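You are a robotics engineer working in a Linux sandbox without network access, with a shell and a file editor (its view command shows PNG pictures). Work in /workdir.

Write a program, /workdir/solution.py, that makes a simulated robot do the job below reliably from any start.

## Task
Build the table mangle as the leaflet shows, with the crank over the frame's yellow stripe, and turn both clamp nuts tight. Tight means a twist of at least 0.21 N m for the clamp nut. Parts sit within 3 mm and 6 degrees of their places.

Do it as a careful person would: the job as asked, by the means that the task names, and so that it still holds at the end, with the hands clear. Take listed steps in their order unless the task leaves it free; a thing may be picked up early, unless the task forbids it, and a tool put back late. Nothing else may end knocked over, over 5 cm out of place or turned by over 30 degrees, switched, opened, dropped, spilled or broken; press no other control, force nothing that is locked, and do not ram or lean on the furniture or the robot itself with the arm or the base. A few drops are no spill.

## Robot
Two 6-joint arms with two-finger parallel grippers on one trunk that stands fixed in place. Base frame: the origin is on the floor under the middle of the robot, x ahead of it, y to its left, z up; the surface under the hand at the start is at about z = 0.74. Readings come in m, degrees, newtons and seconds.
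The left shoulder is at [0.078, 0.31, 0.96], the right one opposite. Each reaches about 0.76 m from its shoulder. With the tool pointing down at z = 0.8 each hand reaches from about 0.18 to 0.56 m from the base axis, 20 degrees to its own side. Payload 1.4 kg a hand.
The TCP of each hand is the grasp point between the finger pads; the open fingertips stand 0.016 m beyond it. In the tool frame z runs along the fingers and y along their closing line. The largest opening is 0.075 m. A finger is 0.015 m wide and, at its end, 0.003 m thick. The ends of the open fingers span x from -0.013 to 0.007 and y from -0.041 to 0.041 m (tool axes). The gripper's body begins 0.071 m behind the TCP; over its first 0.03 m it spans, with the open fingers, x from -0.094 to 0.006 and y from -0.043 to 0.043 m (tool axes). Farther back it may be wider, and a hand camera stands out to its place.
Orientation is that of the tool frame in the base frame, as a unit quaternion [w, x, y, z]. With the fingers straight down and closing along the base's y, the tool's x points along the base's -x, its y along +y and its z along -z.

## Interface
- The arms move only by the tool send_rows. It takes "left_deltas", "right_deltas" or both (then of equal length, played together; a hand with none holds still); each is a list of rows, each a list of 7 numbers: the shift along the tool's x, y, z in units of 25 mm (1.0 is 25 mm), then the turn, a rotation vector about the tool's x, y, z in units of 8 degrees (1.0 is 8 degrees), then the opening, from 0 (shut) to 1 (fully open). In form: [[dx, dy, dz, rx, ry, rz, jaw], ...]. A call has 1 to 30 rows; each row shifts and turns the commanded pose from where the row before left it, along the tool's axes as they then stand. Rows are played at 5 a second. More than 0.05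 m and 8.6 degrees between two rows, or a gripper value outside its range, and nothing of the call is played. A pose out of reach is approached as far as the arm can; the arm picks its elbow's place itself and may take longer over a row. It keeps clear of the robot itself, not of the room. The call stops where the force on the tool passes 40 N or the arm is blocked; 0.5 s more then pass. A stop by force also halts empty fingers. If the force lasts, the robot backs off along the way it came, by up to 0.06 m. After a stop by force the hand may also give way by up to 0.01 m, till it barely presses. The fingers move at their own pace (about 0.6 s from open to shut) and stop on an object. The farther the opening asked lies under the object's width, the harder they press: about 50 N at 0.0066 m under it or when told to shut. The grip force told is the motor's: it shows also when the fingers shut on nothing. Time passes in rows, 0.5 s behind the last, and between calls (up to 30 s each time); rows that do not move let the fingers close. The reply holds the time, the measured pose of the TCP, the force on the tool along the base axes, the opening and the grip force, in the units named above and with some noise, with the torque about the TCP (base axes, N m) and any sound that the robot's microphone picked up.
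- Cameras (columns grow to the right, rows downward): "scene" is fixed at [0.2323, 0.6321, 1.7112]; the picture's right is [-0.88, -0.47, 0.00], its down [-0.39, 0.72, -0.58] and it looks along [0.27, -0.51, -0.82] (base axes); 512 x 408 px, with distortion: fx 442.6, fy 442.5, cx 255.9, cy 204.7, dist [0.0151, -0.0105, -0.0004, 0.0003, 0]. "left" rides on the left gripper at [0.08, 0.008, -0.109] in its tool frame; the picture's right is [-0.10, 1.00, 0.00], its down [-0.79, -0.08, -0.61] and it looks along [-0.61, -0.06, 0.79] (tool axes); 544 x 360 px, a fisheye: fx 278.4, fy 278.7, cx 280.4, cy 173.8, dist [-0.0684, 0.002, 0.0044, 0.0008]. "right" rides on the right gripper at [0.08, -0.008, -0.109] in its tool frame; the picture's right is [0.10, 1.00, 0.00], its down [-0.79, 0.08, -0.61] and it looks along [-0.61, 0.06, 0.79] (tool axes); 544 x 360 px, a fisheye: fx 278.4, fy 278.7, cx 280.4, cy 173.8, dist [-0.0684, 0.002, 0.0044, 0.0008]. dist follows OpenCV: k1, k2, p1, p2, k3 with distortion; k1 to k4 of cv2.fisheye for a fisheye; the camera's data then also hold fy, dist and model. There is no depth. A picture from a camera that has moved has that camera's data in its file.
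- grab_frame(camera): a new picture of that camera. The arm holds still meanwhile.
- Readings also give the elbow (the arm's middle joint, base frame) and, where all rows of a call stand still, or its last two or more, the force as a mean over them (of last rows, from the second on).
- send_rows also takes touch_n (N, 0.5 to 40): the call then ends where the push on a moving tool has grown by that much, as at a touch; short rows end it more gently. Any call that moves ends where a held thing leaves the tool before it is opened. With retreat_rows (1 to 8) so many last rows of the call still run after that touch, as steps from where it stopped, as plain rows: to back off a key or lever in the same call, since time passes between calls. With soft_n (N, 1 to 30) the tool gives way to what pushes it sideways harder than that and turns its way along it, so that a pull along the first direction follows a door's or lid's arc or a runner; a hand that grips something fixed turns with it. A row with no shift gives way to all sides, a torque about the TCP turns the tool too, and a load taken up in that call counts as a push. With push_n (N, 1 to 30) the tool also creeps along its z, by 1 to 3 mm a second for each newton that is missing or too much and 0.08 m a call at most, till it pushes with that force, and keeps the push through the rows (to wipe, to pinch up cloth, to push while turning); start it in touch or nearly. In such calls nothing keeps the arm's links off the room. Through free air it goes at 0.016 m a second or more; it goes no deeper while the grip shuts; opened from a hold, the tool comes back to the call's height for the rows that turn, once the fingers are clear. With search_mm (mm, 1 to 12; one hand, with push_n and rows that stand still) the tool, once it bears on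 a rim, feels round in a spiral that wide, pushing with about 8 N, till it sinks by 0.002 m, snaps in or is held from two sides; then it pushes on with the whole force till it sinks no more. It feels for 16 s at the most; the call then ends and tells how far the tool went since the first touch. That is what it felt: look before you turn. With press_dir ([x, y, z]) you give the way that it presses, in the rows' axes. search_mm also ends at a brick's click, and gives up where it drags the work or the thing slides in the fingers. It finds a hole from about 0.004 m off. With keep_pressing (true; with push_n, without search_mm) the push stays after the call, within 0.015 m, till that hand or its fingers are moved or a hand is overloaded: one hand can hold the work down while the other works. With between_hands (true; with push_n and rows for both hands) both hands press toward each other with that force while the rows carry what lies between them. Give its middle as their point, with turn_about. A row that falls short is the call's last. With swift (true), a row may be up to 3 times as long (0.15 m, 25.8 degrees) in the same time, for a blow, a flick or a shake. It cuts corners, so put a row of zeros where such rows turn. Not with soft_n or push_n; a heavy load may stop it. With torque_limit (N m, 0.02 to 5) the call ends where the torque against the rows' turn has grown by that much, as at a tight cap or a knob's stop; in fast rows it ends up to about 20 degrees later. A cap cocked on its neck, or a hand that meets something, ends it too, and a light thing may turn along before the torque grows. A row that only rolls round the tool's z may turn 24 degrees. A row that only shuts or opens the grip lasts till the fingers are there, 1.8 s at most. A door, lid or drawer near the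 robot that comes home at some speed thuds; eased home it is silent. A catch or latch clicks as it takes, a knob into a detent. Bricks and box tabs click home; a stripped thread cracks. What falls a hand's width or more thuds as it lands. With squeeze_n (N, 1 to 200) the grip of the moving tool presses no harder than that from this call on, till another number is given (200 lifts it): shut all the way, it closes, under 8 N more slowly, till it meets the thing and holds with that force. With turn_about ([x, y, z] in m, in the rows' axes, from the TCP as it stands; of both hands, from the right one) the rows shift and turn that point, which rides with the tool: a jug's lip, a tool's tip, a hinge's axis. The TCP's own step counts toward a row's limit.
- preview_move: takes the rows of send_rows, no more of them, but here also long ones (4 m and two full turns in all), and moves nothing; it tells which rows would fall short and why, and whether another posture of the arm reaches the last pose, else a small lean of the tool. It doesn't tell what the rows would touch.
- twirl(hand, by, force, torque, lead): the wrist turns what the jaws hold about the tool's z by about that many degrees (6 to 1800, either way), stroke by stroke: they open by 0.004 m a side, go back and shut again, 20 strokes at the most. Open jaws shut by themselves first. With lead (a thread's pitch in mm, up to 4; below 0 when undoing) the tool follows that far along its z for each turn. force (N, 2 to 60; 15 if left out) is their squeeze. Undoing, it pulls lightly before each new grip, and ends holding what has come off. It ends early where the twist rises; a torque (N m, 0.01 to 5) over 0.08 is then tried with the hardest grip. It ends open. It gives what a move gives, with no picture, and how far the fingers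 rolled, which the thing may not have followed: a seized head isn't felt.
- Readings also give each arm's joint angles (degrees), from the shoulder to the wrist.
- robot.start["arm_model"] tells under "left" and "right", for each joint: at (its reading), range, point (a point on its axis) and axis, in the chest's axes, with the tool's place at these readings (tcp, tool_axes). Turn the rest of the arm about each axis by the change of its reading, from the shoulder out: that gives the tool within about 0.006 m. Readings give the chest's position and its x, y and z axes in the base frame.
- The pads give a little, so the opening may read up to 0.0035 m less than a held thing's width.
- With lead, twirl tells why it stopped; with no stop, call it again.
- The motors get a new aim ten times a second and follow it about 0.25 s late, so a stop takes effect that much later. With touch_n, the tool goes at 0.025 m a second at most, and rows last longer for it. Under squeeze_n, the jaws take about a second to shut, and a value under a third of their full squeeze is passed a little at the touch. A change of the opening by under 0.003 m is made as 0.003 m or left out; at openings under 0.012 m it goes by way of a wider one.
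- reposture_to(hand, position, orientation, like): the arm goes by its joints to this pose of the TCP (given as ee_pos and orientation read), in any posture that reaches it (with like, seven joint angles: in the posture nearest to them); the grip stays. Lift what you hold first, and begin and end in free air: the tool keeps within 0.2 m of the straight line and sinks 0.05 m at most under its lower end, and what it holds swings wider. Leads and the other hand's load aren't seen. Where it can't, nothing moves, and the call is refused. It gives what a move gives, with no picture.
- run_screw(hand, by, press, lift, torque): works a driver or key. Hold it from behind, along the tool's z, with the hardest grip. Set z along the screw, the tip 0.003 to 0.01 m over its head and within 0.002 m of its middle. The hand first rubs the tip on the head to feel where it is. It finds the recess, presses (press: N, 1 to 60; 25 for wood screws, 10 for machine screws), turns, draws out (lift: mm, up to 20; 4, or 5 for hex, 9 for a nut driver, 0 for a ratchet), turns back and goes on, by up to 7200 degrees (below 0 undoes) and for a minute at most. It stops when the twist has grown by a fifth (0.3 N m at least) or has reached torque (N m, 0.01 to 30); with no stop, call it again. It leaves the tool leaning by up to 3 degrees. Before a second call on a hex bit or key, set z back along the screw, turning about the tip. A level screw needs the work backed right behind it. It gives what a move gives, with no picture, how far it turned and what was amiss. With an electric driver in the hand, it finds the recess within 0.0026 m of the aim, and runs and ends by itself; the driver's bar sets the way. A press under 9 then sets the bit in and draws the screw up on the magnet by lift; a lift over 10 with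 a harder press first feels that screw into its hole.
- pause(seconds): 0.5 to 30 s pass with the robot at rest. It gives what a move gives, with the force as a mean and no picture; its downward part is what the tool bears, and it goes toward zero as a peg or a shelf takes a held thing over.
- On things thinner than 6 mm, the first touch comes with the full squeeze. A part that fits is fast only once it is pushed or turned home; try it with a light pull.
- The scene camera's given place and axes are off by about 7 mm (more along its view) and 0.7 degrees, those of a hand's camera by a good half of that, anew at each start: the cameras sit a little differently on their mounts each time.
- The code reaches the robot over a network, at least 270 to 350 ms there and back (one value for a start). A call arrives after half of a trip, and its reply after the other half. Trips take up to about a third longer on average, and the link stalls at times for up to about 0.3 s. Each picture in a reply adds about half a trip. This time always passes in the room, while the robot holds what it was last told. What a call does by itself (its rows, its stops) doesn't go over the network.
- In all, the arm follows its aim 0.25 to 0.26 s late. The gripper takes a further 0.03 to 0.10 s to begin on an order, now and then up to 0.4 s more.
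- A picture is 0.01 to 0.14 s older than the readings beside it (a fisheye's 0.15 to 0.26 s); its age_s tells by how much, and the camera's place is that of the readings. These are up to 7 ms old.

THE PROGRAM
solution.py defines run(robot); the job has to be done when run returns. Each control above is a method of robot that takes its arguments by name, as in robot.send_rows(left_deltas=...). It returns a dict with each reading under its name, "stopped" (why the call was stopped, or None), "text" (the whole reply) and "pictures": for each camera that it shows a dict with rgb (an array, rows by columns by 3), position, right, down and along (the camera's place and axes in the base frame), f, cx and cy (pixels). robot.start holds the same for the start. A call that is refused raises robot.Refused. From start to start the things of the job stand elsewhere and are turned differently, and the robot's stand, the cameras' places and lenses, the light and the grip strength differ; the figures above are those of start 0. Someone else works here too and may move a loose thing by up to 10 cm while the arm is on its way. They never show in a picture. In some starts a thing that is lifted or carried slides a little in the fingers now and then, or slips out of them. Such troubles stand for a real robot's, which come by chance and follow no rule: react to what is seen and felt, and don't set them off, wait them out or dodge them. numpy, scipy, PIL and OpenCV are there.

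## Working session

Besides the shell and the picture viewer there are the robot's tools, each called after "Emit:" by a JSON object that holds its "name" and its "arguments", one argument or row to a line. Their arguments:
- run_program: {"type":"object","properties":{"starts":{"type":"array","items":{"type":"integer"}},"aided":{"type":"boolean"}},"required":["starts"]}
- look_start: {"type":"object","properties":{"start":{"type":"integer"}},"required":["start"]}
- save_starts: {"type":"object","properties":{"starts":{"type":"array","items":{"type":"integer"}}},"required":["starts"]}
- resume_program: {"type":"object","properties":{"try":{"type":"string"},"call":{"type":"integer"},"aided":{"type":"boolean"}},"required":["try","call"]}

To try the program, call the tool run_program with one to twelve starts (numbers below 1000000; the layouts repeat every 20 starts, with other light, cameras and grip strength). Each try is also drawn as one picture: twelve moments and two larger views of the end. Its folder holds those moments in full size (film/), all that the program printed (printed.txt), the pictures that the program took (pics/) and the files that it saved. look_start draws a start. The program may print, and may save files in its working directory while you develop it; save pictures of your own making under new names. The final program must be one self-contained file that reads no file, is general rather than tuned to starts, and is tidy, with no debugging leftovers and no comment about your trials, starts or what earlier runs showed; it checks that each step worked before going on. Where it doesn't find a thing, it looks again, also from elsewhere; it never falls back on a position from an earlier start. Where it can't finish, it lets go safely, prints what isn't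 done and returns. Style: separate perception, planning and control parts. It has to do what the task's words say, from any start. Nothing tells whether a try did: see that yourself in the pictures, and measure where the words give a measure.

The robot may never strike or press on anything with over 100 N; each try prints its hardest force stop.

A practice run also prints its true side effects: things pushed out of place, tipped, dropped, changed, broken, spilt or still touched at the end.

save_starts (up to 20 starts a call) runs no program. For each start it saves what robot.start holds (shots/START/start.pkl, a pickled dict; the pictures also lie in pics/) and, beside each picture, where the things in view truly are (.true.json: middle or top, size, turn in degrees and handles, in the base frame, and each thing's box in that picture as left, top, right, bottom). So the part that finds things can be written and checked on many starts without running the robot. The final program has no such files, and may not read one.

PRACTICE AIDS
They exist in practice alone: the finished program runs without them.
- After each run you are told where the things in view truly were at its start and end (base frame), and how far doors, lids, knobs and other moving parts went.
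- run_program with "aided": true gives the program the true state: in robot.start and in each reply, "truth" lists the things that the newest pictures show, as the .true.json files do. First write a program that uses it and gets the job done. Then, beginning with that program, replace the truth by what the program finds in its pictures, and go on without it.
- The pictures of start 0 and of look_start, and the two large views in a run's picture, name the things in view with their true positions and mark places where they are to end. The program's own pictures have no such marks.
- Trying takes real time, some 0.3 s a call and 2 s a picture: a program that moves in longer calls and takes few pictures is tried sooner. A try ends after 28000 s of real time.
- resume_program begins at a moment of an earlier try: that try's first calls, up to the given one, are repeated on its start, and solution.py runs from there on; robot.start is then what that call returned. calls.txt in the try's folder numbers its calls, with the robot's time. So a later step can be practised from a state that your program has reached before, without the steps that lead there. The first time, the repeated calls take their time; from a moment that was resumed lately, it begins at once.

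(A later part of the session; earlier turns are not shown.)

```bash
cd /workdir && cat src/g2_sight.py src/f_belief.py
```

```text
# ======================================================================================
# Perception: keeping track of the things
# ======================================================================================

SUPPORTS = {RACK: (BOARD, BAR), ROLLER_REST: (CRANK_ROLLER, PRESSURE_ROLLER)}
BULKY = (FRAME, BAR, PAN, PRESSURE_ROLLER, CRANK_ROLLER)
SEARCH_ORDER = (*BULKY, SPRING, NUT, BOARD, BLOCK, *SUPPORTS)
SURE, PLAUSIBLE = 0.85, 0.45


class Sight:
    """Takes pictures and keeps the belief about the arms and the things up to date."""

    def __init__(self, robot, belief, rigs):
        self.robot, self.belief, self.rigs = robot, belief, rigs
        self.things = [Thing(belief, kind) for kind in SEARCH_ORDER for _ in kind.seats or [None]]
        self.frame, self.frame_misses = self.things[0], 0
        self.ground = Ground(np.ones(Ground.CELLS, bool), np.zeros(Ground.CELLS, bool))

    def missing(self):
        """The things of the job whose place isn't known."""
        return [thing for thing in self.things if thing.lost and thing.kind not in SUPPORTS]

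    def look(self, rig, fingers=False):
        picture = Picture(self.robot.grab_frame(camera=rig.side)["pictures"][rig.side])
        picture.rig, picture.reading = rig, picture.T @ inv(rig.mount)
        picture.hands = {each: (each.shape, each.joints.q) for each in self.rigs}
        return self.place(picture, fingers)

    def place(self, picture, fingers=False):
        """Works out where a hand's picture was taken from, by the frame where that is in view."""
        rig, hand = picture.rig, picture.hands[picture.rig][0]
        rig.follow(picture.reading)
        if fingers:
            fit = Fit(picture, hand, inv(rig.camera.T), rig.hand.doubt(rig.camera), [])
            if fit.score > 0.45:
                self.belief.learn(rig.camera, rig.hand, fit)
        picture.own = [(hand, inv(rig.camera.T))]
        if not self.frame.lost:
            score = self.spot(picture, self.frame, lying(FRAME, self.frame.T, 10, 4))
            if score is not None:
                self.frame_misses = 0 if score > 0.3 else self.frame_misses + 1
        picture.T = rig.camera.pose()
        return picture

    def others(self, picture, thing):
        """What else the picture shows, with poses in its camera."""
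        C = inv(picture.rig.camera.pose())
        hands = [(shape, C @ rig.tool_at(q)) for rig, (shape, q) in picture.hands.items() if rig is not picture.rig]
        return picture.own + hands + [(other.kind.shape, C @ other.pose())
                                      for other in self.things if other is not thing and not other.lost]

    def spot(self, picture, thing, wider=None):
        """Fits a thing where it is believed to be, and learns from that. If the view is good but the fit
        is not, the thing may have shifted by the covariance `wider`.

        Returns the score, or 0 if the thing isn't there, or None if the picture can't tell."""
        camera, others = picture.rig.camera, self.others(picture, thing)
        T, doubt = thing.seen_from(camera)[0], thing.doubt(camera)
        fit = Fit(picture, thing.kind.shape, T, doubt, others)
        least, plenty = (50, 200) if thing is self.frame else (12, 12)
        good_view = np.sum(Outline(picture, thing.kind.shape, T, others).scale < 4) >= plenty
        if wider is not None and good_view and (fit.score < 0.55 or fit.surprise > 3.5):
            shifted = Fit(picture, thing.kind.shape, T, doubt + wider, others)
            needed = max(0.38, fit.score + 0.1 - 0.03 * max(fit.surprise - 1, 0))
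            needed = 0.2 + (needed - 0.2) * max(1, min(fit.count / max(shifted.count, 1), 1.5))
            if shifted.count >= plenty and shifted.score > needed and shifted.surprise < 4:
                thing.loosen(wider)
                fit = shifted
        seen = fit.count >= least and fit.surprise < 5.5 and fit.score > (0.25 if fit.surprise < 3 else 0.35)
        if seen:
            self.belief.learn(camera, thing, fit)
            return fit.score
        return 0 if good_view else None

    def try_out(self, thing, T, cov, views):
        """Puts a thing at T and fits it in the views that show it best. Returns how well that goes."""
        probes = apply(T, thing.kind.shape.probes)[None]
        thing.put(None, T, cov)
        ratings = []
        for view in sorted(views, key=lambda view: -view.look_up(probes)[1].sum())[:4]:
            picture = view.picture
            picture.rig.follow(picture.reading)
            score = self.spot(picture, thing) or 0
            ratings.append(score and score + 0.5 * view.agreement(
                thing.kind, thing.seen_from(picture.rig.camera)[0], self.others(picture, thing)))
            if ratings == [0, 0]:
                break
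        return np.mean(ratings)

    def cover_known(self, views):
        for view in views:
            view.picture.rig.follow(view.picture.reading)
            view.cover([body for body in self.others(view.picture, None)
                        if all(body[0] is not kind.shape for kind in SUPPORTS)])

    def candidates(self, thing, views):
        """Ratings, poses and their covariances for a thing anywhere on the table, the best first."""
        kind, ground, trials = thing.kind, self.ground, []
        allowed = Ground.distances(ground.table if kind in BULKY else ground.bare) > 0.02
        if kind in SUPPORTS:
            borne = [other.body for other in self.things if other.kind in SUPPORTS[kind] and not other.lost]
            allowed &= Ground.distances(~Ground.footprint(borne)) < 0.06
        for rank, (perch, slack) in enumerate(kind.perches):
            places = likely_places(views, kind, perch * MM, ground.table, allowed, 2 if kind is FRAME else 4)
            for rating, place in places:
                for T in ways_to_lie(kind, place) if rating > 0.6 * places[0][0] else ():
                    with self.belief.on_trial():
                        rated = self.try_out(thing, T, somewhere_near(kind, slack), views) + 0.3 * rating - 0.1 * rank
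                        trials.append((rated, pose(thing.T[:3, :3], (*thing.T[:2, 3], T[2, 3])), slack))
            if max((trial[0] for trial in trials), default=0) > SURE:
                break
        return sorted(trials, key=lambda trial: -trial[0])

    def find(self, thing, views):
        """Searches the whole table for a thing. Returns the poses that call for a closer look."""
        self.cover_known(views)
        trials = self.candidates(thing, views)
        if not trials:
            return []
        rating, T, slack = trials[0]
        if rating > PLAUSIBLE:
            thing.lost = not self.try_out(thing, T, somewhere_near(thing.kind, slack), views)
        rivals = [other for rated, other, _ in trials if rated > rating - 0.2 and gap(T, other)[0] > 0.06]
        return [] if rating < PLAUSIBLE / 2 or rating > SURE and not thing.lost else [T, *rivals[:1]]

    def take_stock(self, pictures):
        """Finds what is missing in the pictures of a survey, and maps the table.

        Returns the parts that are in doubt, each with the poses that it may have."""
        now = {rig: forward(rig.side, rig.joints.q) for rig in self.rigs}
        views, doubts = [View(picture) for picture in pictures], {}
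        if self.frame.lost:
            self.find(self.frame, views)
            for picture in pictures + pictures:
                self.place(picture)
        if not self.frame.lost:
            for bulky in (True, False):
                self.chart(views)
                for thing in self.things:
                    if thing.lost and (thing.kind in BULKY) == bulky:
                        doubts[thing] = self.find(thing, views)
            self.chart(views)
        for rig, T in now.items():
            rig.follow(T)
        return {thing: poses for thing, poses in doubts.items() if poses and thing.kind not in SUPPORTS}

    def chart(self, views):
        self.cover_known(views)
        known = [thing.body for thing in self.things if not thing.lost]
        self.ground = map_ground(views, known, self.frame.T[0, 3] + 0.08)
# ======================================================================================
# Perception: one Kalman filter over the arms' errors and the poses of all things
# ======================================================================================

class Belief:
    """The joint covariance of its members, each of which has six unknowns."""

    SIZE = 6 * 28

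    def __init__(self):
        self.cov = np.zeros((self.SIZE, self.SIZE))
        self.members = []

    def enrol(self, member, cov):
        at = slice(6 * len(self.members), 6 * len(self.members) + 6)
        self.members.append(member)
        self.cov[at, at] = cov
        return at

    @contextlib.contextmanager
    def on_trial(self):
        """What is learnt within is forgotten again."""
        cov, states = self.cov.copy(), [dict(vars(member)) for member in self.members]
        yield
        self.cov = cov
        for member, state in zip(self.members, states):
            vars(member).update(state)

    def rewrite(self, at, J, noise):
        """The unknowns `at` become J times all unknowns, plus noise."""
        rows = J @ self.cov
        self.cov[at], self.cov[:, at] = rows, rows.T
        self.cov[at, at] = rows @ J.T + noise

    def learn(self, camera, thing, fit):
        """Takes in a fit of the thing in a picture of that camera."""
        damp = np.linalg.inv(np.eye(6) + fit.curvature @ spread(0.15, 0.07))
        H, g, total = damp @ fit.curvature, damp @ fit.slope, np.zeros(self.SIZE)
        for _ in range(3):
            T, J = thing.seen_from(camera)
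            gain = self.cov @ J.T @ np.linalg.inv(np.eye(6) + H @ J @ self.cov @ J.T)
            step = gain @ (g - H @ (unscrew(inv(fit.T) @ T) - J @ total)) - total
            total += step
            for member in self.members:
                member.nudge(step[member.at])
        self.cov -= gain @ H @ J @ self.cov
        self.cov = (self.cov + self.cov.T) / 2


class Joints:
    """An arm's joint readings q, and the offsets by which the true angles differ from them."""

    def __init__(self, belief, side):
        self.side, self.q, self.offsets = side, JOINT_REST.copy(), np.zeros(6)
        self.at = belief.enrol(self, np.diag(np.radians([1.2, 0.8, 0.9, 4, 2, 3]) ** 2))
        self.stand = Body(belief, None, np.eye(4), np.zeros((6, 6)))
        # Over the middle of the work the readings are right in place, though not in turn.
        middle = pose(DOWN, (0.4, 0.3 * SIDES[side], 0.95))
        J, A = np.zeros((6, Belief.SIZE)), adjoint(pose(None, middle[:3, 3]))
        J[:3, self.at] = -joint_twists(side, inverse(side, middle), middle[:3, 3])[:3]
        belief.rewrite(self.stand.at, J, A @ spread(np.array([5, 3, 3]), np.array([0.3, 0.8, 0.1])) @ A.T)

    def nudge(self, x):
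        self.offsets = self.offsets + np.degrees(x)

    def pose(self, q=None):
        return self.stand.T @ forward(self.side, (self.q if q is None else q) + self.offsets)

    def sway(self):
        J = self.stand.sway()
        J[:, self.at] = adjoint(self.stand.T) @ joint_twists(self.side, self.q + self.offsets)
        return J


class Body:
    """Something with an uncertain pose T on its parent (None for the robot's base)."""

    def __init__(self, belief, parent, T, cov):
        self.belief, self.parent, self.T = belief, parent, T
        self.at = belief.enrol(self, cov)

    def nudge(self, x):
        self.T = self.T @ screw(x)

    def pose(self):
        return self.parent.pose() @ self.T if self.parent else self.T

    def sway(self):
        """How the body moves in the base frame with each unknown."""
        J = self.parent.sway() if self.parent else np.zeros((6, Belief.SIZE))
        J[:, self.at] = adjoint(self.pose())
        return J

    def seen_from(self, other):
        """The pose in the other's frame, and how it moves (in own axes) with each unknown."""
        T = self.pose()
        if other is None:
            return T, adjoint(inv(T)) @ self.sway()
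        return inv(other.pose()) @ T, adjoint(inv(T)) @ (self.sway() - other.sway())

    def doubt(self, other):
        J = self.seen_from(other)[1]
        return J @ self.belief.cov @ J.T

    def put(self, parent, T, cov):
        """Forgets what was known: the body is at about T on this parent."""
        self.parent, self.T = parent, T
        self.belief.rewrite(self.at, np.zeros((6, Belief.SIZE)), cov)

    def hand_over(self, parent, noise, keep=np.eye(6)):
        """The body stays where it is but rides on a new parent; `keep` picks what is still known."""
        self.T, J = self.seen_from(parent)
        self.parent = parent
        self.belief.rewrite(self.at, keep @ J, noise)

    def loosen(self, noise):
        self.belief.cov[self.at, self.at] += noise


class Rig:
    """Where one hand and its camera truly are, given the arm's readings."""

    PLAY = spread(1.0, 0.2)

    def __init__(self, belief, side, reading):
        self.side = side
        self.joints = Joints(belief, side)
        self.hand = Body(belief, self.joints, np.eye(4), self.PLAY)
        self.mount = inv(self.tool_reading(reading)) @ Picture(reading["pictures"][side]).T
        self.camera = Body(belief, self.hand, self.mount, spread(np.array([2.5, 2.5, 4.5]), 0.3))
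        self.read(reading)

    def tool_reading(self, reading):
        w, *xyz = reading[self.side + "_orientation"]
        return pose(Rotation.from_quat([*xyz, w]).as_matrix(), reading[self.side + "_ee_pos"])

    def read(self, reading):
        self.opening = reading[self.side + "_finger_gap"]
        self.follow(self.tool_reading(reading))

    def follow(self, T):
        """Takes the tool's pose as read. The play of the links changes as the arm moves."""
        distance, angle = gap(forward(self.side, self.joints.q), T)
        q = inverse(self.side, T)
        self.joints.q = self.joints.q if q is None else q
        if distance > 0.5 * MM or angle > 0.3:
            keep = math.exp(-(distance + 2 * MM * angle + 3 * MM) / 0.2)
            J = np.zeros((6, Belief.SIZE))
            J[:, self.hand.at] = keep * np.eye(6)
            self.hand.T = screw(keep * unscrew(self.hand.T))
            self.hand.belief.rewrite(self.hand.at, J, (1 - keep ** 2) * self.PLAY)

    def tool_at(self, q):
        return self.joints.pose(q) @ self.hand.T

    def joints_for(self, T):
        """The readings at which the tool truly is at T, or None."""
        q = inverse(self.side, inv(self.joints.stand.T) @ T @ inv(self.hand.T))
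        return None if q is None else q - self.joints.offsets

    @property
    def shape(self):
        return hand_shape(self.side, round(self.opening / MM * 2) / 2)[0]


class Thing(Body):
    """A thing of the job. It rides on the base, on a hand, or on the frame once it is fitted."""

    def __init__(self, belief, kind):
        super().__init__(belief, None, np.eye(4), np.zeros((6, 6)))
        self.kind, self.seat, self.lost, self.tight = kind, None, True, False
        self.tried = []

    @property
    def body(self):
        return self.kind.shape, self.pose()


def lying(kind, T, millimetres, degrees):
    """The covariance of a thing's pose where it lies on something level."""
    tilt = 0.3 * degrees if kind is BAR else 0.02 if kind is FRAME else 0.3
    cov = spread(np.array([millimetres, millimetres, 0.1 if kind is FRAME else 0.4 if kind.small else 1.5]),
                 np.array([tilt, tilt, degrees]))
    if kind is CRANK_ROLLER:
        cov[3:, 3:] += np.outer(T[:3, 0], T[:3, 0]) * np.radians(degrees) ** 2
    return in_own_axes(kind, T[:3, :3].T, cov)


def somewhere_near(kind, slack):
    """The covariance of the first guess at a pose, with that slack (mm) in its height."""
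    along, across, turn = {FRAME: (12, 12, 4), RACK: (12, 12, 3), ROLLER_REST: (12, 12, 3)}.get(
        kind, (4, 4, 8) if kind.small else (7, 4, 2))
    tilt = 0.3 if kind.small else 0.6 * slack
    return in_own_axes(kind, np.eye(3), spread(np.array([along, across, slack]),
                                               np.array([8 if kind is CRANK_ROLLER else tilt, tilt, turn])))


def in_own_axes(kind, R, cov):
    """Turns a covariance by R, and leaves out a turn that doesn't show."""
    A = adjoint(pose(R))
    if kind.spin is not None and kind is not CRANK_ROLLER:
        A[3 + kind.spin] = 0
    return A @ cov @ A.T
```

```bash
cd /workdir && cat src/e_vision.py src/g1_ground.py
```

```text
# ======================================================================================
# Perception: pictures, and fitting shapes to their edges
# ======================================================================================

TONE_AXES = np.array([[0.22, 0.22, 0.22], [1.3, -1.3, 0.0], [0.5, 0.5, -1.0]], "f4")


def tones(rgb):
    """Log brightness and two log colour ratios, so that shade hardly counts."""
    return np.log(np.asarray(rgb, "f4") + 14) @ TONE_AXES.T


PAINT_TONES = tones(list(PAINTS.values()))


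class Picture:
    """A picture, its lens, and the pose T of its camera as far as that is known."""

    def __init__(self, data):
        self.rgb = np.asarray(data["rgb"], "f4")
        self.focus = np.array([data["f"], data.get("fy", data["f"])])
        self.centre = np.array([data["cx"], data["cy"]])
        self.dist = np.asarray(data.get("dist", np.zeros(5)), float)
        self.fisheye = data.get("model") == "fisheye"
        axes = np.c_[data["right"], data["down"], data["along"]]
        self.T = pose(Rotation.from_matrix(axes).as_matrix(), data["position"])
        self.size = np.array(self.rgb.shape[1::-1])
        self.tone = tones(cv2.GaussianBlur(self.rgb, (0, 0), 0.7))
        self.own = []
        self.slope_maps = {}

    def project(self, X):
        """Pixels of points given in the camera's frame."""
        k = self.dist
        if self.fisheye:
            r = np.maximum(np.hypot(X[..., 0], X[..., 1]), 1e-9)
            t = np.minimum(np.arctan2(r, X[..., 2]), 1.6)
            s = t * t
            flat = X[..., :2] * (t * (1 + s * (k[0] + s * (k[1] + s * (k[2] + s * k[3])))) / r)[..., None]
        else:
            flat = X[..., :2] / np.maximum(X[..., 2:], 1e-3)
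            x, y = flat[..., 0], flat[..., 1]
            s = np.minimum(x * x + y * y, 1.5)
            lean = np.stack([2 * k[2] * x * y + k[3] * (s + 2 * x * x),
                             k[2] * (s + 2 * y * y) + 2 * k[3] * x * y], -1)
            flat = flat * (1 + s * (k[0] + s * (k[1] + s * k[4])))[..., None] + lean
        return flat * self.focus + self.centre

    def rays(self, pixels):
        """Unit rays through pixels, in the camera's frame."""
        flat = (np.asarray(pixels, float) - self.centre) / self.focus
        guess = flat
        for _ in range(4):
            if self.fisheye:
                t = np.linalg.norm(guess, axis=-1, keepdims=True)
                ray = np.concatenate([guess * np.sinc(t / np.pi), np.cos(t)], -1)
            else:
                ray = unit(np.concatenate([guess, np.ones_like(guess[..., :1])], -1))
            guess = guess + flat - (self.project(ray) - self.centre) / self.focus
        return ray

    def inside(self, pixels, margin=3):
        within = np.all((pixels > margin) & (pixels < self.size - 1 - margin), -1)
        if self.fisheye:
            within &= np.linalg.norm(pixels - self.centre, axis=-1) < 0.96 * self.focus[0] - margin
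        return within

    def slopes(self, blur):
        """Slopes of tone along the rows and the columns, scaled so that blur doesn't lessen them."""
        if blur not in self.slope_maps:
            soft = cv2.GaussianBlur(self.tone, (0, 0), blur)
            self.slope_maps[blur] = [cv2.Sobel(soft, -1, dx, 1 - dx) * blur / 10 for dx in (1, 0)]
        return self.slope_maps[blur]

    @staticmethod
    def sample(image, pixels):
        return cv2.remap(image, pixels.astype("f4"), None, cv2.INTER_LINEAR,
                         borderMode=cv2.BORDER_REPLICATE)


def cast(things, rays):
    """Inverse depth, paint and normal that rays meet among things (shape, pose in the camera)."""
    nearness = np.zeros(len(rays))
    paint, normal = np.full(len(rays), PAINT["table"]), np.zeros((len(rays), 3))
    for shape, T in things:
        middle = apply(T, shape.middle)
        reach = np.sqrt(max(middle @ middle - shape.radius ** 2, 0))
        near = np.flatnonzero(rays @ middle > (reach if reach else -1))
        if len(near):
            w, p, n = shape.cast(inv(T)[:3, 3], rays[near] @ T[:3, :3])
            closer = w > nearness[near]
            at = near[closer]
            nearness[at], paint[at], normal[at] = w[closer], p[closer], n[closer] @ T[:3, :3].T
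    return nearness, paint, normal


class Outline:
    """The points on a shape's edges that a picture should show, and what lies on either side."""

    def __init__(self, picture, shape, T, others, every=3.0):
        X = apply(T, shape.points)
        facing = [np.sum((n @ T[:3, :3].T) * X, 1) < 0 for n in (shape.left, shape.right)]
        shows = np.where(shape.rounded, facing[0] ^ facing[1], facing[0] | facing[1])
        index = np.flatnonzero(shows & shape.sharp)
        pixels = picture.project(X[index])
        step = picture.project(X[index] + shape.steps[index] @ T[:3, :3].T) - pixels
        length = np.linalg.norm(step, axis=1)
        run = np.floor(np.cumsum(np.minimum(length, every)) / every)
        keep = (np.diff(run, prepend=-1) > 0) & picture.inside(pixels)
        index, pixels = index[keep], pixels[keep]
        across = unit(step[keep])[:, ::-1] * [1, -1]
        depth = np.linalg.norm(X[index], axis=1)
        rays = np.vstack([unit(X[index]), picture.rays(np.vstack([pixels - across, pixels + across]))])
        near, paint, normal = (np.split(a, 3) for a in cast([(shape, T), *others], rays))
        same = paint[1] == paint[2]
        flush = same & (np.sum(normal[1] * normal[2], 1) > 0.9)
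        dark = (paint[1] >= PAINT["finger"]) & (paint[2] >= PAINT["finger"])
        keep = (near[0] * (depth - 0.6 * MM) < 1) & ~flush & ~dark
        for other in (o for o in others if any(o is own for own in picture.own)):
            for side in (-4, 4):
                keep &= cast([other], picture.rays(pixels + side * across))[0] * depth < 1
        self.points, self.pixels = shape.points[index[keep]], pixels[keep]
        self.across, self.crease = across[keep], same[keep]
        self.scale = picture.focus[0] * MM / depth[keep]
        self.outward = np.clip((near[1] - near[2]) * depth * 40, -1, 1)[keep]
        self.paints = np.c_[paint[1], paint[2]][keep]
        self.change = PAINT_TONES[self.paints[:, 1]] - PAINT_TONES[self.paints[:, 0]]
        telling = np.all(np.sort(self.paints) == (PAINT["pine"], PAINT["hole"]), axis=1)
        self.weight = np.where(self.crease, 0.3, np.where(telling, 4.0, 1.0))

    def __len__(self):
        return len(self.points)

    def strength(self, slope):
        """How much (0 to 1) slopes of tone, an array per point, look like the expected edges."""
        size = np.linalg.norm(self.change, axis=1)
        agreed = np.maximum(np.einsum("nkc,nc->nk", slope, unit(self.change)), 0)
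        plain = np.linalg.norm(slope, axis=2)
        trust = np.clip(size / 0.25, 0, 0.85)[:, None]
        value = trust * agreed + (1 - trust) * plain
        return value ** 2 / (value ** 2 + (0.015 + 0.05 * np.minimum(size, 0.8))[:, None] ** 2), value

    def measure(self, picture, reach):
        """Offsets (px) and strengths of the likely edges across each point."""
        offsets = np.arange(-reach - 1, reach + 1.01, 0.5)
        line = self.pixels[:, None] + offsets[:, None] * self.across[:, None]
        side = self.across[:, None, ::-1] * [1, -1]
        colour = sum(picture.sample(picture.rgb, line + k * side) for k in (-1.2, 0, 1.2)) / 3
        slope = gaussian_filter1d(colour, 1.3, axis=1, order=1, mode="nearest") * 2
        level = gaussian_filter1d(colour, 5.0, axis=1, mode="nearest") + 14
        strength, value = self.strength((slope / level) @ TONE_AXES.T)
        # Blur mixes light, not grey values, so an edge lies a little toward its bright side.
        value *= level.mean(2) * (gaussian_filter1d(colour.mean(2), 1.3, axis=1, mode="nearest") + 14) ** 0.6
        before, here, after = value[:, :-2], value[:, 1:-1], value[:, 2:]
        peak = (here > before) & (here >= after) & picture.inside(line[:, 1:-1], 1)
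        fine = 0.25 * (before - after) / np.minimum(before - 2 * here + after, -1e-9)
        rank = np.argsort(-np.where(peak, strength[:, 1:-1], -1), axis=1)[:, :5]
        self.offsets = np.take_along_axis(offsets[1:-1] + np.clip(fine, -0.25, 0.25), rank, 1)
        self.found = np.take_along_axis(strength[:, 1:-1] * peak, rank, 1)

    def match(self, picture, T, slack):
        """Misses (px) and weights of the best edge at each point, with the shape at T."""
        moved = np.sum((picture.project(apply(T, self.points)) - self.pixels) * self.across, 1)
        miss = self.offsets - moved[:, None]
        fit = self.found / (1 + (miss / np.hypot(slack, 0.25 * self.scale)[:, None]) ** 2) ** 2
        best = fit.argmax(1)[:, None]
        return np.take_along_axis(miss, best, 1)[:, 0], np.take_along_axis(fit, best, 1)[:, 0]

    def flow(self, picture, T):
        """How each point's pixel moves with a small motion of the shape: n x 2 x 6."""
        X = apply(T, self.points)
        by_shift = np.stack([picture.project(X + 1e-5 * axis) - picture.project(X)
                             for axis in T[:3, :3].T], -1) / 1e-5
        return np.concatenate([by_shift, np.cross(self.points[:, None], by_shift)], -1)

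    def rate(self, picture, T, motions, blur):
        """How well the picture bears out each of many small motions of the shape."""
        turned = Rotation.from_rotvec(motions[:, 3:]).as_matrix()
        shifted = Rotation.from_rotvec(motions[:, 3:] / 2).apply(motions[:, :3])
        X = apply(T, np.tensordot(self.points, turned, (1, 2)) + shifted).astype("f4")
        pixels = picture.project(X)
        slope = sum(picture.sample(image, pixels) * self.across[:, k, None, None].astype("f4")
                    for k, image in enumerate(picture.slopes(blur)))
        strength = np.where(picture.inside(pixels), self.strength(slope)[0], 0.15)
        return self.weight @ strength / self.weight.sum()


def rough_fit(picture, shape, T, cov, others):
    """Searches the poses that the covariance allows, from coarse to fine."""
    root = np.linalg.cholesky(cov + 1e-12 * np.eye(6))
    random = np.random.default_rng(0)
    outline = Outline(picture, shape, T, others, every=max(2.5, min(12, 12 * shape.radius / T[2, 3])))
    if len(outline) < 8:
        return np.zeros(6)
    flow = outline.flow(picture, T) @ root
    sizes, axes = np.linalg.eigh(np.einsum("nai,naj->ij", flow, flow) / len(flow))
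    sizes = np.sqrt(np.maximum(sizes, 1e-9))
    best, width = np.zeros((1, 6)), 1.3 * sizes
    while width.max() > 1.5:
        blur = next((b for b in (1.2, 2.5) if np.prod(np.maximum(2 * width / b, 1)) < 1500), 5.0)
        count = int(np.clip(6 * np.prod(np.maximum(2 * width / blur, 1)), 100, 2000))
        tries = best[random.integers(len(best), size=count)]
        tries = np.vstack([best, tries + random.normal(size=(count, 6)) * width / sizes * (width > 0.7)])
        rating = outline.rate(picture, T, tries @ (root @ axes).T, blur) - 0.004 * np.sum(tries ** 2, 1)
        best = tries[np.argsort(-rating)[:6]]
        width = np.minimum(width, min(width.max() / 2, 1.2 * blur))
    return root @ axes @ best[0]


class Fit:
    """A shape fitted to a picture: its pose T in the camera, the share `score` of its edges that
    are borne out, and the curvature and slope of their likelihood over small motions."""

    def __init__(self, picture, shape, T, cov, others):
        stiffness = np.linalg.inv(cov + 1e-12 * np.eye(6))
        self.motion = rough_fit(picture, shape, T, cov, others)
        self.score = self.count = self.surprise = 0
        for reach, slack in ((6, 2.5), (4, 1.4), (3, 0.9)):
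            self.T = T @ screw(self.motion)
            outline = Outline(picture, shape, self.T, others, every=2.5)
            if len(outline) < 10:
                self.score = 0
                return
            outline.measure(picture, reach)
            J = np.einsum("na,nai->ni", outline.across, outline.flow(picture, self.T))
            for _ in range(4):
                miss, weight = outline.match(picture, self.T, slack)
                self.score = weight @ outline.weight / outline.weight.sum()
                self.weigh(np.c_[J, outline.outward, outline.outward * outline.scale], miss,
                           weight * outline.weight / (0.25 + 0.25 * outline.scale ** 2))
                self.motion += np.linalg.solve(self.curvature + stiffness, self.slope - stiffness @ self.motion)
                before, self.T = self.T, T @ screw(self.motion)
        self.T, self.outline, self.count = before, outline, outline.weight.sum()
        self.surprise = np.sqrt(self.motion @ stiffness @ self.motion)

    def weigh(self, J, miss, weight):
        """Sums up the edges; the outline may be a little swollen or shrunk, in pixels and in truth."""
        H, g = J.T @ (J * weight[:, None]), J.T @ (weight * miss)
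        share = H[:6, 6:] @ np.linalg.inv(H[6:, 6:] + np.eye(2) / 0.2 ** 2)
        self.curvature, self.slope = H[:6, :6] - share @ H[6:, :6], g[:6] - share @ g[6:]


# ======================================================================================
# Perception: the table as the pictures of a survey show it from above
# ======================================================================================

class Ground:
    """Maps, in cells on the plane of the table, of where the table is and where tall things stand."""

    CELL, CORNER, CELLS = 0.0025, np.array([0.1, -0.8]), (320, 640)

    def __init__(self, table, tall):
        self.table, self.bare = table, table & ~tall
        self.tall_distance = self.distances(~tall)

    @classmethod
    def places(cls, height):
        x, y = (np.indices(cls.CELLS) + 0.5) * cls.CELL + cls.CORNER[:, None, None]
        return np.dstack([x, y, np.full_like(x, TABLE + height)]).astype("f4")

    @classmethod
    def distances(cls, free):
        return cv2.distanceTransform(free.astype("u1"), cv2.DIST_L2, 5) * cls.CELL

    @classmethod
    def lookup(cls, image, points):
        cells = np.clip(((points[..., :2] - cls.CORNER) / cls.CELL).astype(int), 0, np.array(cls.CELLS) - 1)
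        return image[cells[..., 0], cells[..., 1]]

    @classmethod
    def footprint(cls, bodies):
        taken = np.zeros(cls.CELLS, "u1")
        for shape, T in bodies:
            for solid in shape.solids:
                cells = (apply(T, solid.points)[:, :2] - cls.CORNER) / cls.CELL
                cv2.fillConvexPoly(taken, cv2.convexHull(cells[:, ::-1].astype("i4")), 1)
        return taken > 0

    def spare(self, bodies):
        """How far each cell is from the bodies and from the end of the bare table."""
        return self.distances(self.bare & ~self.footprint(bodies))

    def from_tall(self, points):
        return self.lookup(self.tall_distance, points[points[:, 2] < TABLE + 0.3]).min(initial=1.0)


def edge_field(image, floor):
    """The direction of edges as a doubled angle, so that their sign doesn't count."""
    dx, dy = (np.atleast_3d(cv2.Sobel(image, -1, d, 1 - d)) / 8 for d in (1, 0))
    field = np.dstack([np.sum(dx * dx - dy * dy, 2), np.sum(2 * dx * dy, 2)])
    return field / (np.sum(dx * dx + dy * dy, 2) + floor ** 2)[..., None]


def likeness(contrast, paint):
    """How much (0 to 1) a contrast with the table looks like that of a paint."""
    expected = PAINT_TONES[paint] - PAINT_TONES[PAINT["table"]]
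    along, size = np.maximum(contrast @ unit(expected), 0), np.sum(contrast ** 2, -1)
    if paint == PAINT["pine"]:
        return np.clip(1 + contrast[..., 0] / 0.15, 0, 1.3)
    if paint == PAINT["hole"]:
        return np.clip(-contrast[..., 0] / 0.4, -0.2, 2)
    return (along ** 2 / (size + (0.2 * np.linalg.norm(expected) + 0.02) ** 2)) ** 3


class View:
    """A picture of a survey: how it differs from bare wood, and which of it is of use."""

    COARSE = 4

    def __init__(self, picture):
        self.picture = picture
        pixels = (np.dstack(np.meshgrid(*(np.arange(n // self.COARSE) for n in picture.size))) + 0.5) * self.COARSE
        self.rays, self.inside = picture.rays(pixels), picture.inside(pixels)
        self.cover(picture.own)
        coarse = cv2.resize(picture.tone, self.inside.shape[::-1], interpolation=cv2.INTER_AREA)
        weight = self.clear * woodenness(coarse)
        self.hue = np.percentile(coarse[weight >= weight.max() / 2], 60, axis=0)[1:]
        for _ in range(3):
            sums = cv2.GaussianBlur(np.dstack([coarse * weight[..., None], weight]), (0, 0), 9)
            wood = (sums[..., :3] + 1e-4 * np.median(coarse, (0, 1))) / (sums[..., 3:] + 1e-4)
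            weight = self.clear * woodenness(coarse) * np.exp(-np.sum((coarse - wood) ** 2, 2) / 0.15 ** 2)
        self.contrast = picture.tone - cv2.resize(wood, picture.size)

    def cover(self, bodies):
        clear = self.inside & (cast(bodies, self.rays.reshape(-1, 3))[0].reshape(self.inside.shape) == 0)
        self.clear = cv2.erode(clear.astype("f4"), np.ones((3, 3)))

    def agreement(self, kind, T, others):
        """How much the telling paint of a kind, at T in the camera, stands out there; 0 if it is hidden."""
        ratings = [0.0]
        for solid in (solid for solid in kind.shape.solids if solid.paint == kind.mark):
            middle = solid.points.mean(0)
            inner, outer = (solid.points + middle) / 2, solid.points + 5 * MM * unit(solid.points - middle)
            rays = unit(apply(T, np.vstack([inner, outer])))
            nearness, paints, _ = cast([(kind.shape, T)], rays)
            pixels = self.picture.project(rays)
            shows = (nearness >= cast(others, rays)[0]) & self.picture.inside(pixels)
            alike = likeness(self.picture.sample(self.contrast, pixels[None])[0], kind.mark)
            on, off = alike[shows & (paints == kind.mark)], alike[shows & (paints != kind.mark)]
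            if len(on) > 1 and len(off) > 1:
                ratings.append(on.mean() - off.mean() - 0.15)
        return sum(ratings) / max(len(ratings) - 1, 1)

    def look_up(self, points):
        """The pixels of points, given by rows and columns, and how well each is seen."""
        X = apply(inv(self.picture.T).astype("f4"), points)
        pixels = self.picture.project(X)
        clear = self.picture.inside(pixels) * self.picture.sample(self.clear, pixels / self.COARSE - 0.5)
        return pixels, clear * (0.1 / np.sum(X * X, -1)) ** 2


def woodenness(tone, hue=(0.22, 0.42), tolerance=(0.26, 0.24)):
    """How much (0 to 1) a tone looks like the table's, which strong light may bleach."""
    alike = np.exp(-np.sum(((tone[..., 1:] - hue) / tolerance) ** 4, -1))
    return np.maximum(alike, np.clip((tone[..., 0] - 3.58) / 0.05, 0, 1)).astype("f4")


def from_above(views, height, features):
    """The mean over the views of `features(view, pixels)` at each cell of a level plane."""
    total, weights, places = 0, 0, Ground.places(height)
    for view in views:
        pixels, weight = view.look_up(places)
        total, weights = total + features(view, pixels) * weight[..., None], weights + weight
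    return (total / (weights[..., None] + 0.003)).astype("f4")


def richest_run(profile):
    """The stretch over which a profile sums up highest, less a margin."""
    sums = np.r_[0, np.cumsum(profile)]
    end = np.argmax(sums - np.minimum.accumulate(sums))
    return slice(np.argmin(sums[:end + 1]) + 2, end - 2)


def map_ground(views, known, front):
    """The table is the stretch of wood; what else isn't wood behind the line `front` stands tall."""
    def features(view, pixels):
        wood = woodenness(view.picture.sample(view.picture.tone, pixels), view.hue, (0.2, 0.33 * view.hue[1]))
        return np.dstack([wood, 1 - wood])

    wood, strange = np.moveaxis(from_above(views, 0, features) > 0.45, 2, 0)
    wood, table = wood | Ground.footprint(known), np.zeros(Ground.CELLS, bool)
    table[tuple(richest_run(share / share.max() - 0.4) for share in (wood.mean(1), wood.mean(0)))] = True
    strange &= table & (Ground.places(0)[..., 0] > front) & (Ground.distances(~Ground.footprint(known)) > 0.03)
    tall = cv2.morphologyEx(strange.astype("u1"), cv2.MORPH_OPEN, np.ones((17, 17)))
    tall = cv2.morphologyEx(tall, cv2.MORPH_CLOSE, np.ones((41, 41)))
    for contour in cv2.findContours(tall, cv2.RETR_EXTERNAL, cv2.CHAIN_APPROX_SIMPLE)[0]:
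        cv2.fillConvexPoly(tall, cv2.convexHull(contour), 1)
    return Ground(table, (tall > 0) & (Ground.distances(~Ground.footprint(known)) > 0.03))


def stencils(kind, yaws, paints):
    """For each yaw, weights round the middle of a kind, seen from above, for its paints and its edges."""
    half = int(kind.shape.radius / Ground.CELL) + 6
    size = (2 * half + 1,) * 2
    cells = np.dstack([*(np.indices(size) - half) * Ground.CELL, np.full(size, -3.0)])
    nearness, painted, _ = (a.reshape(*size, -1)[..., 0] for a in kind.shape.cast(3 * UP, cells.reshape(-1, 3) / 3))
    layers = [np.where(nearness > 0, np.minimum(3.01 - 1 / np.maximum(nearness, 0.1), 0.03), 0)]
    for paint, width in zip(paints, (12 * MM, 6 * MM)):
        body = (painted == paint) & (nearness > 0)
        ring = ~body & (Ground.distances(~body) < width)
        layers.append(body / body.sum() - ring / ring.sum())
    for yaw in yaws:
        turned = cv2.warpAffine(np.dstack(layers).astype("f4"), cv2.getRotationMatrix2D((half, half), float(yaw), 1), size)
        edges = edge_field(cv2.GaussianBlur(turned[..., 0], (0, 0), 1.0), 1.5 * MM)
        yield np.dstack([turned[..., 1:], edges / np.sum(edges ** 2)])


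def likely_places(views, kind, perch, table, allowed, count):
    """Ratings and poses at which the views show the colour and outline of a kind, the best first."""
    paints = [kind.paint] + [kind.mark] * (kind is BOARD)

    def features(view, pixels):
        contrast = view.picture.sample(view.contrast, pixels)
        return np.dstack([*(likeness(contrast, paint) for paint in paints), edge_field(contrast, 0.03)])

    maps = from_above(views, perch + (kind.level or min(kind.shape.high[2], 0.012)), features)
    maps *= Ground.distances(table)[..., None] > 8 * MM
    yaws = np.arange(0, 180, 180 if kind.spin == 2 else 15 if kind.small else 2 if kind is BOARD else 4)
    ratings = [sum(cv2.filter2D(maps[..., k], -1, weights[..., k]) for k in range(maps.shape[2]))
               for weights in stencils(kind, yaws, paints)]
    rating, yaw = np.max(ratings, 0) * allowed, yaws[np.argmax(ratings, 0)]
    places, found = Ground.places(perch + kind.level), []
    for _ in range(count):
        cell = np.unravel_index(rating.argmax(), rating.shape)
        T = pose(rz(yaw[cell]), places[cell])
        found.append((rating[cell], T))
        rating[np.all(np.abs(apply(inv(T), places)[..., :2]) < np.maximum(0.2 * kind.shape.high[:2], 0.016), -1)] = 0
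    return found


def ways_to_lie(kind, T):
    """The poses that a thing may have at a likely place."""
    rolls = (74, -74) if kind is CRANK_ROLLER else (0,)
    return [T @ pose(rz(flip) @ rx(roll)) for flip in ((0,) if kind.reversible else (0, 180)) for roll in rolls]
```

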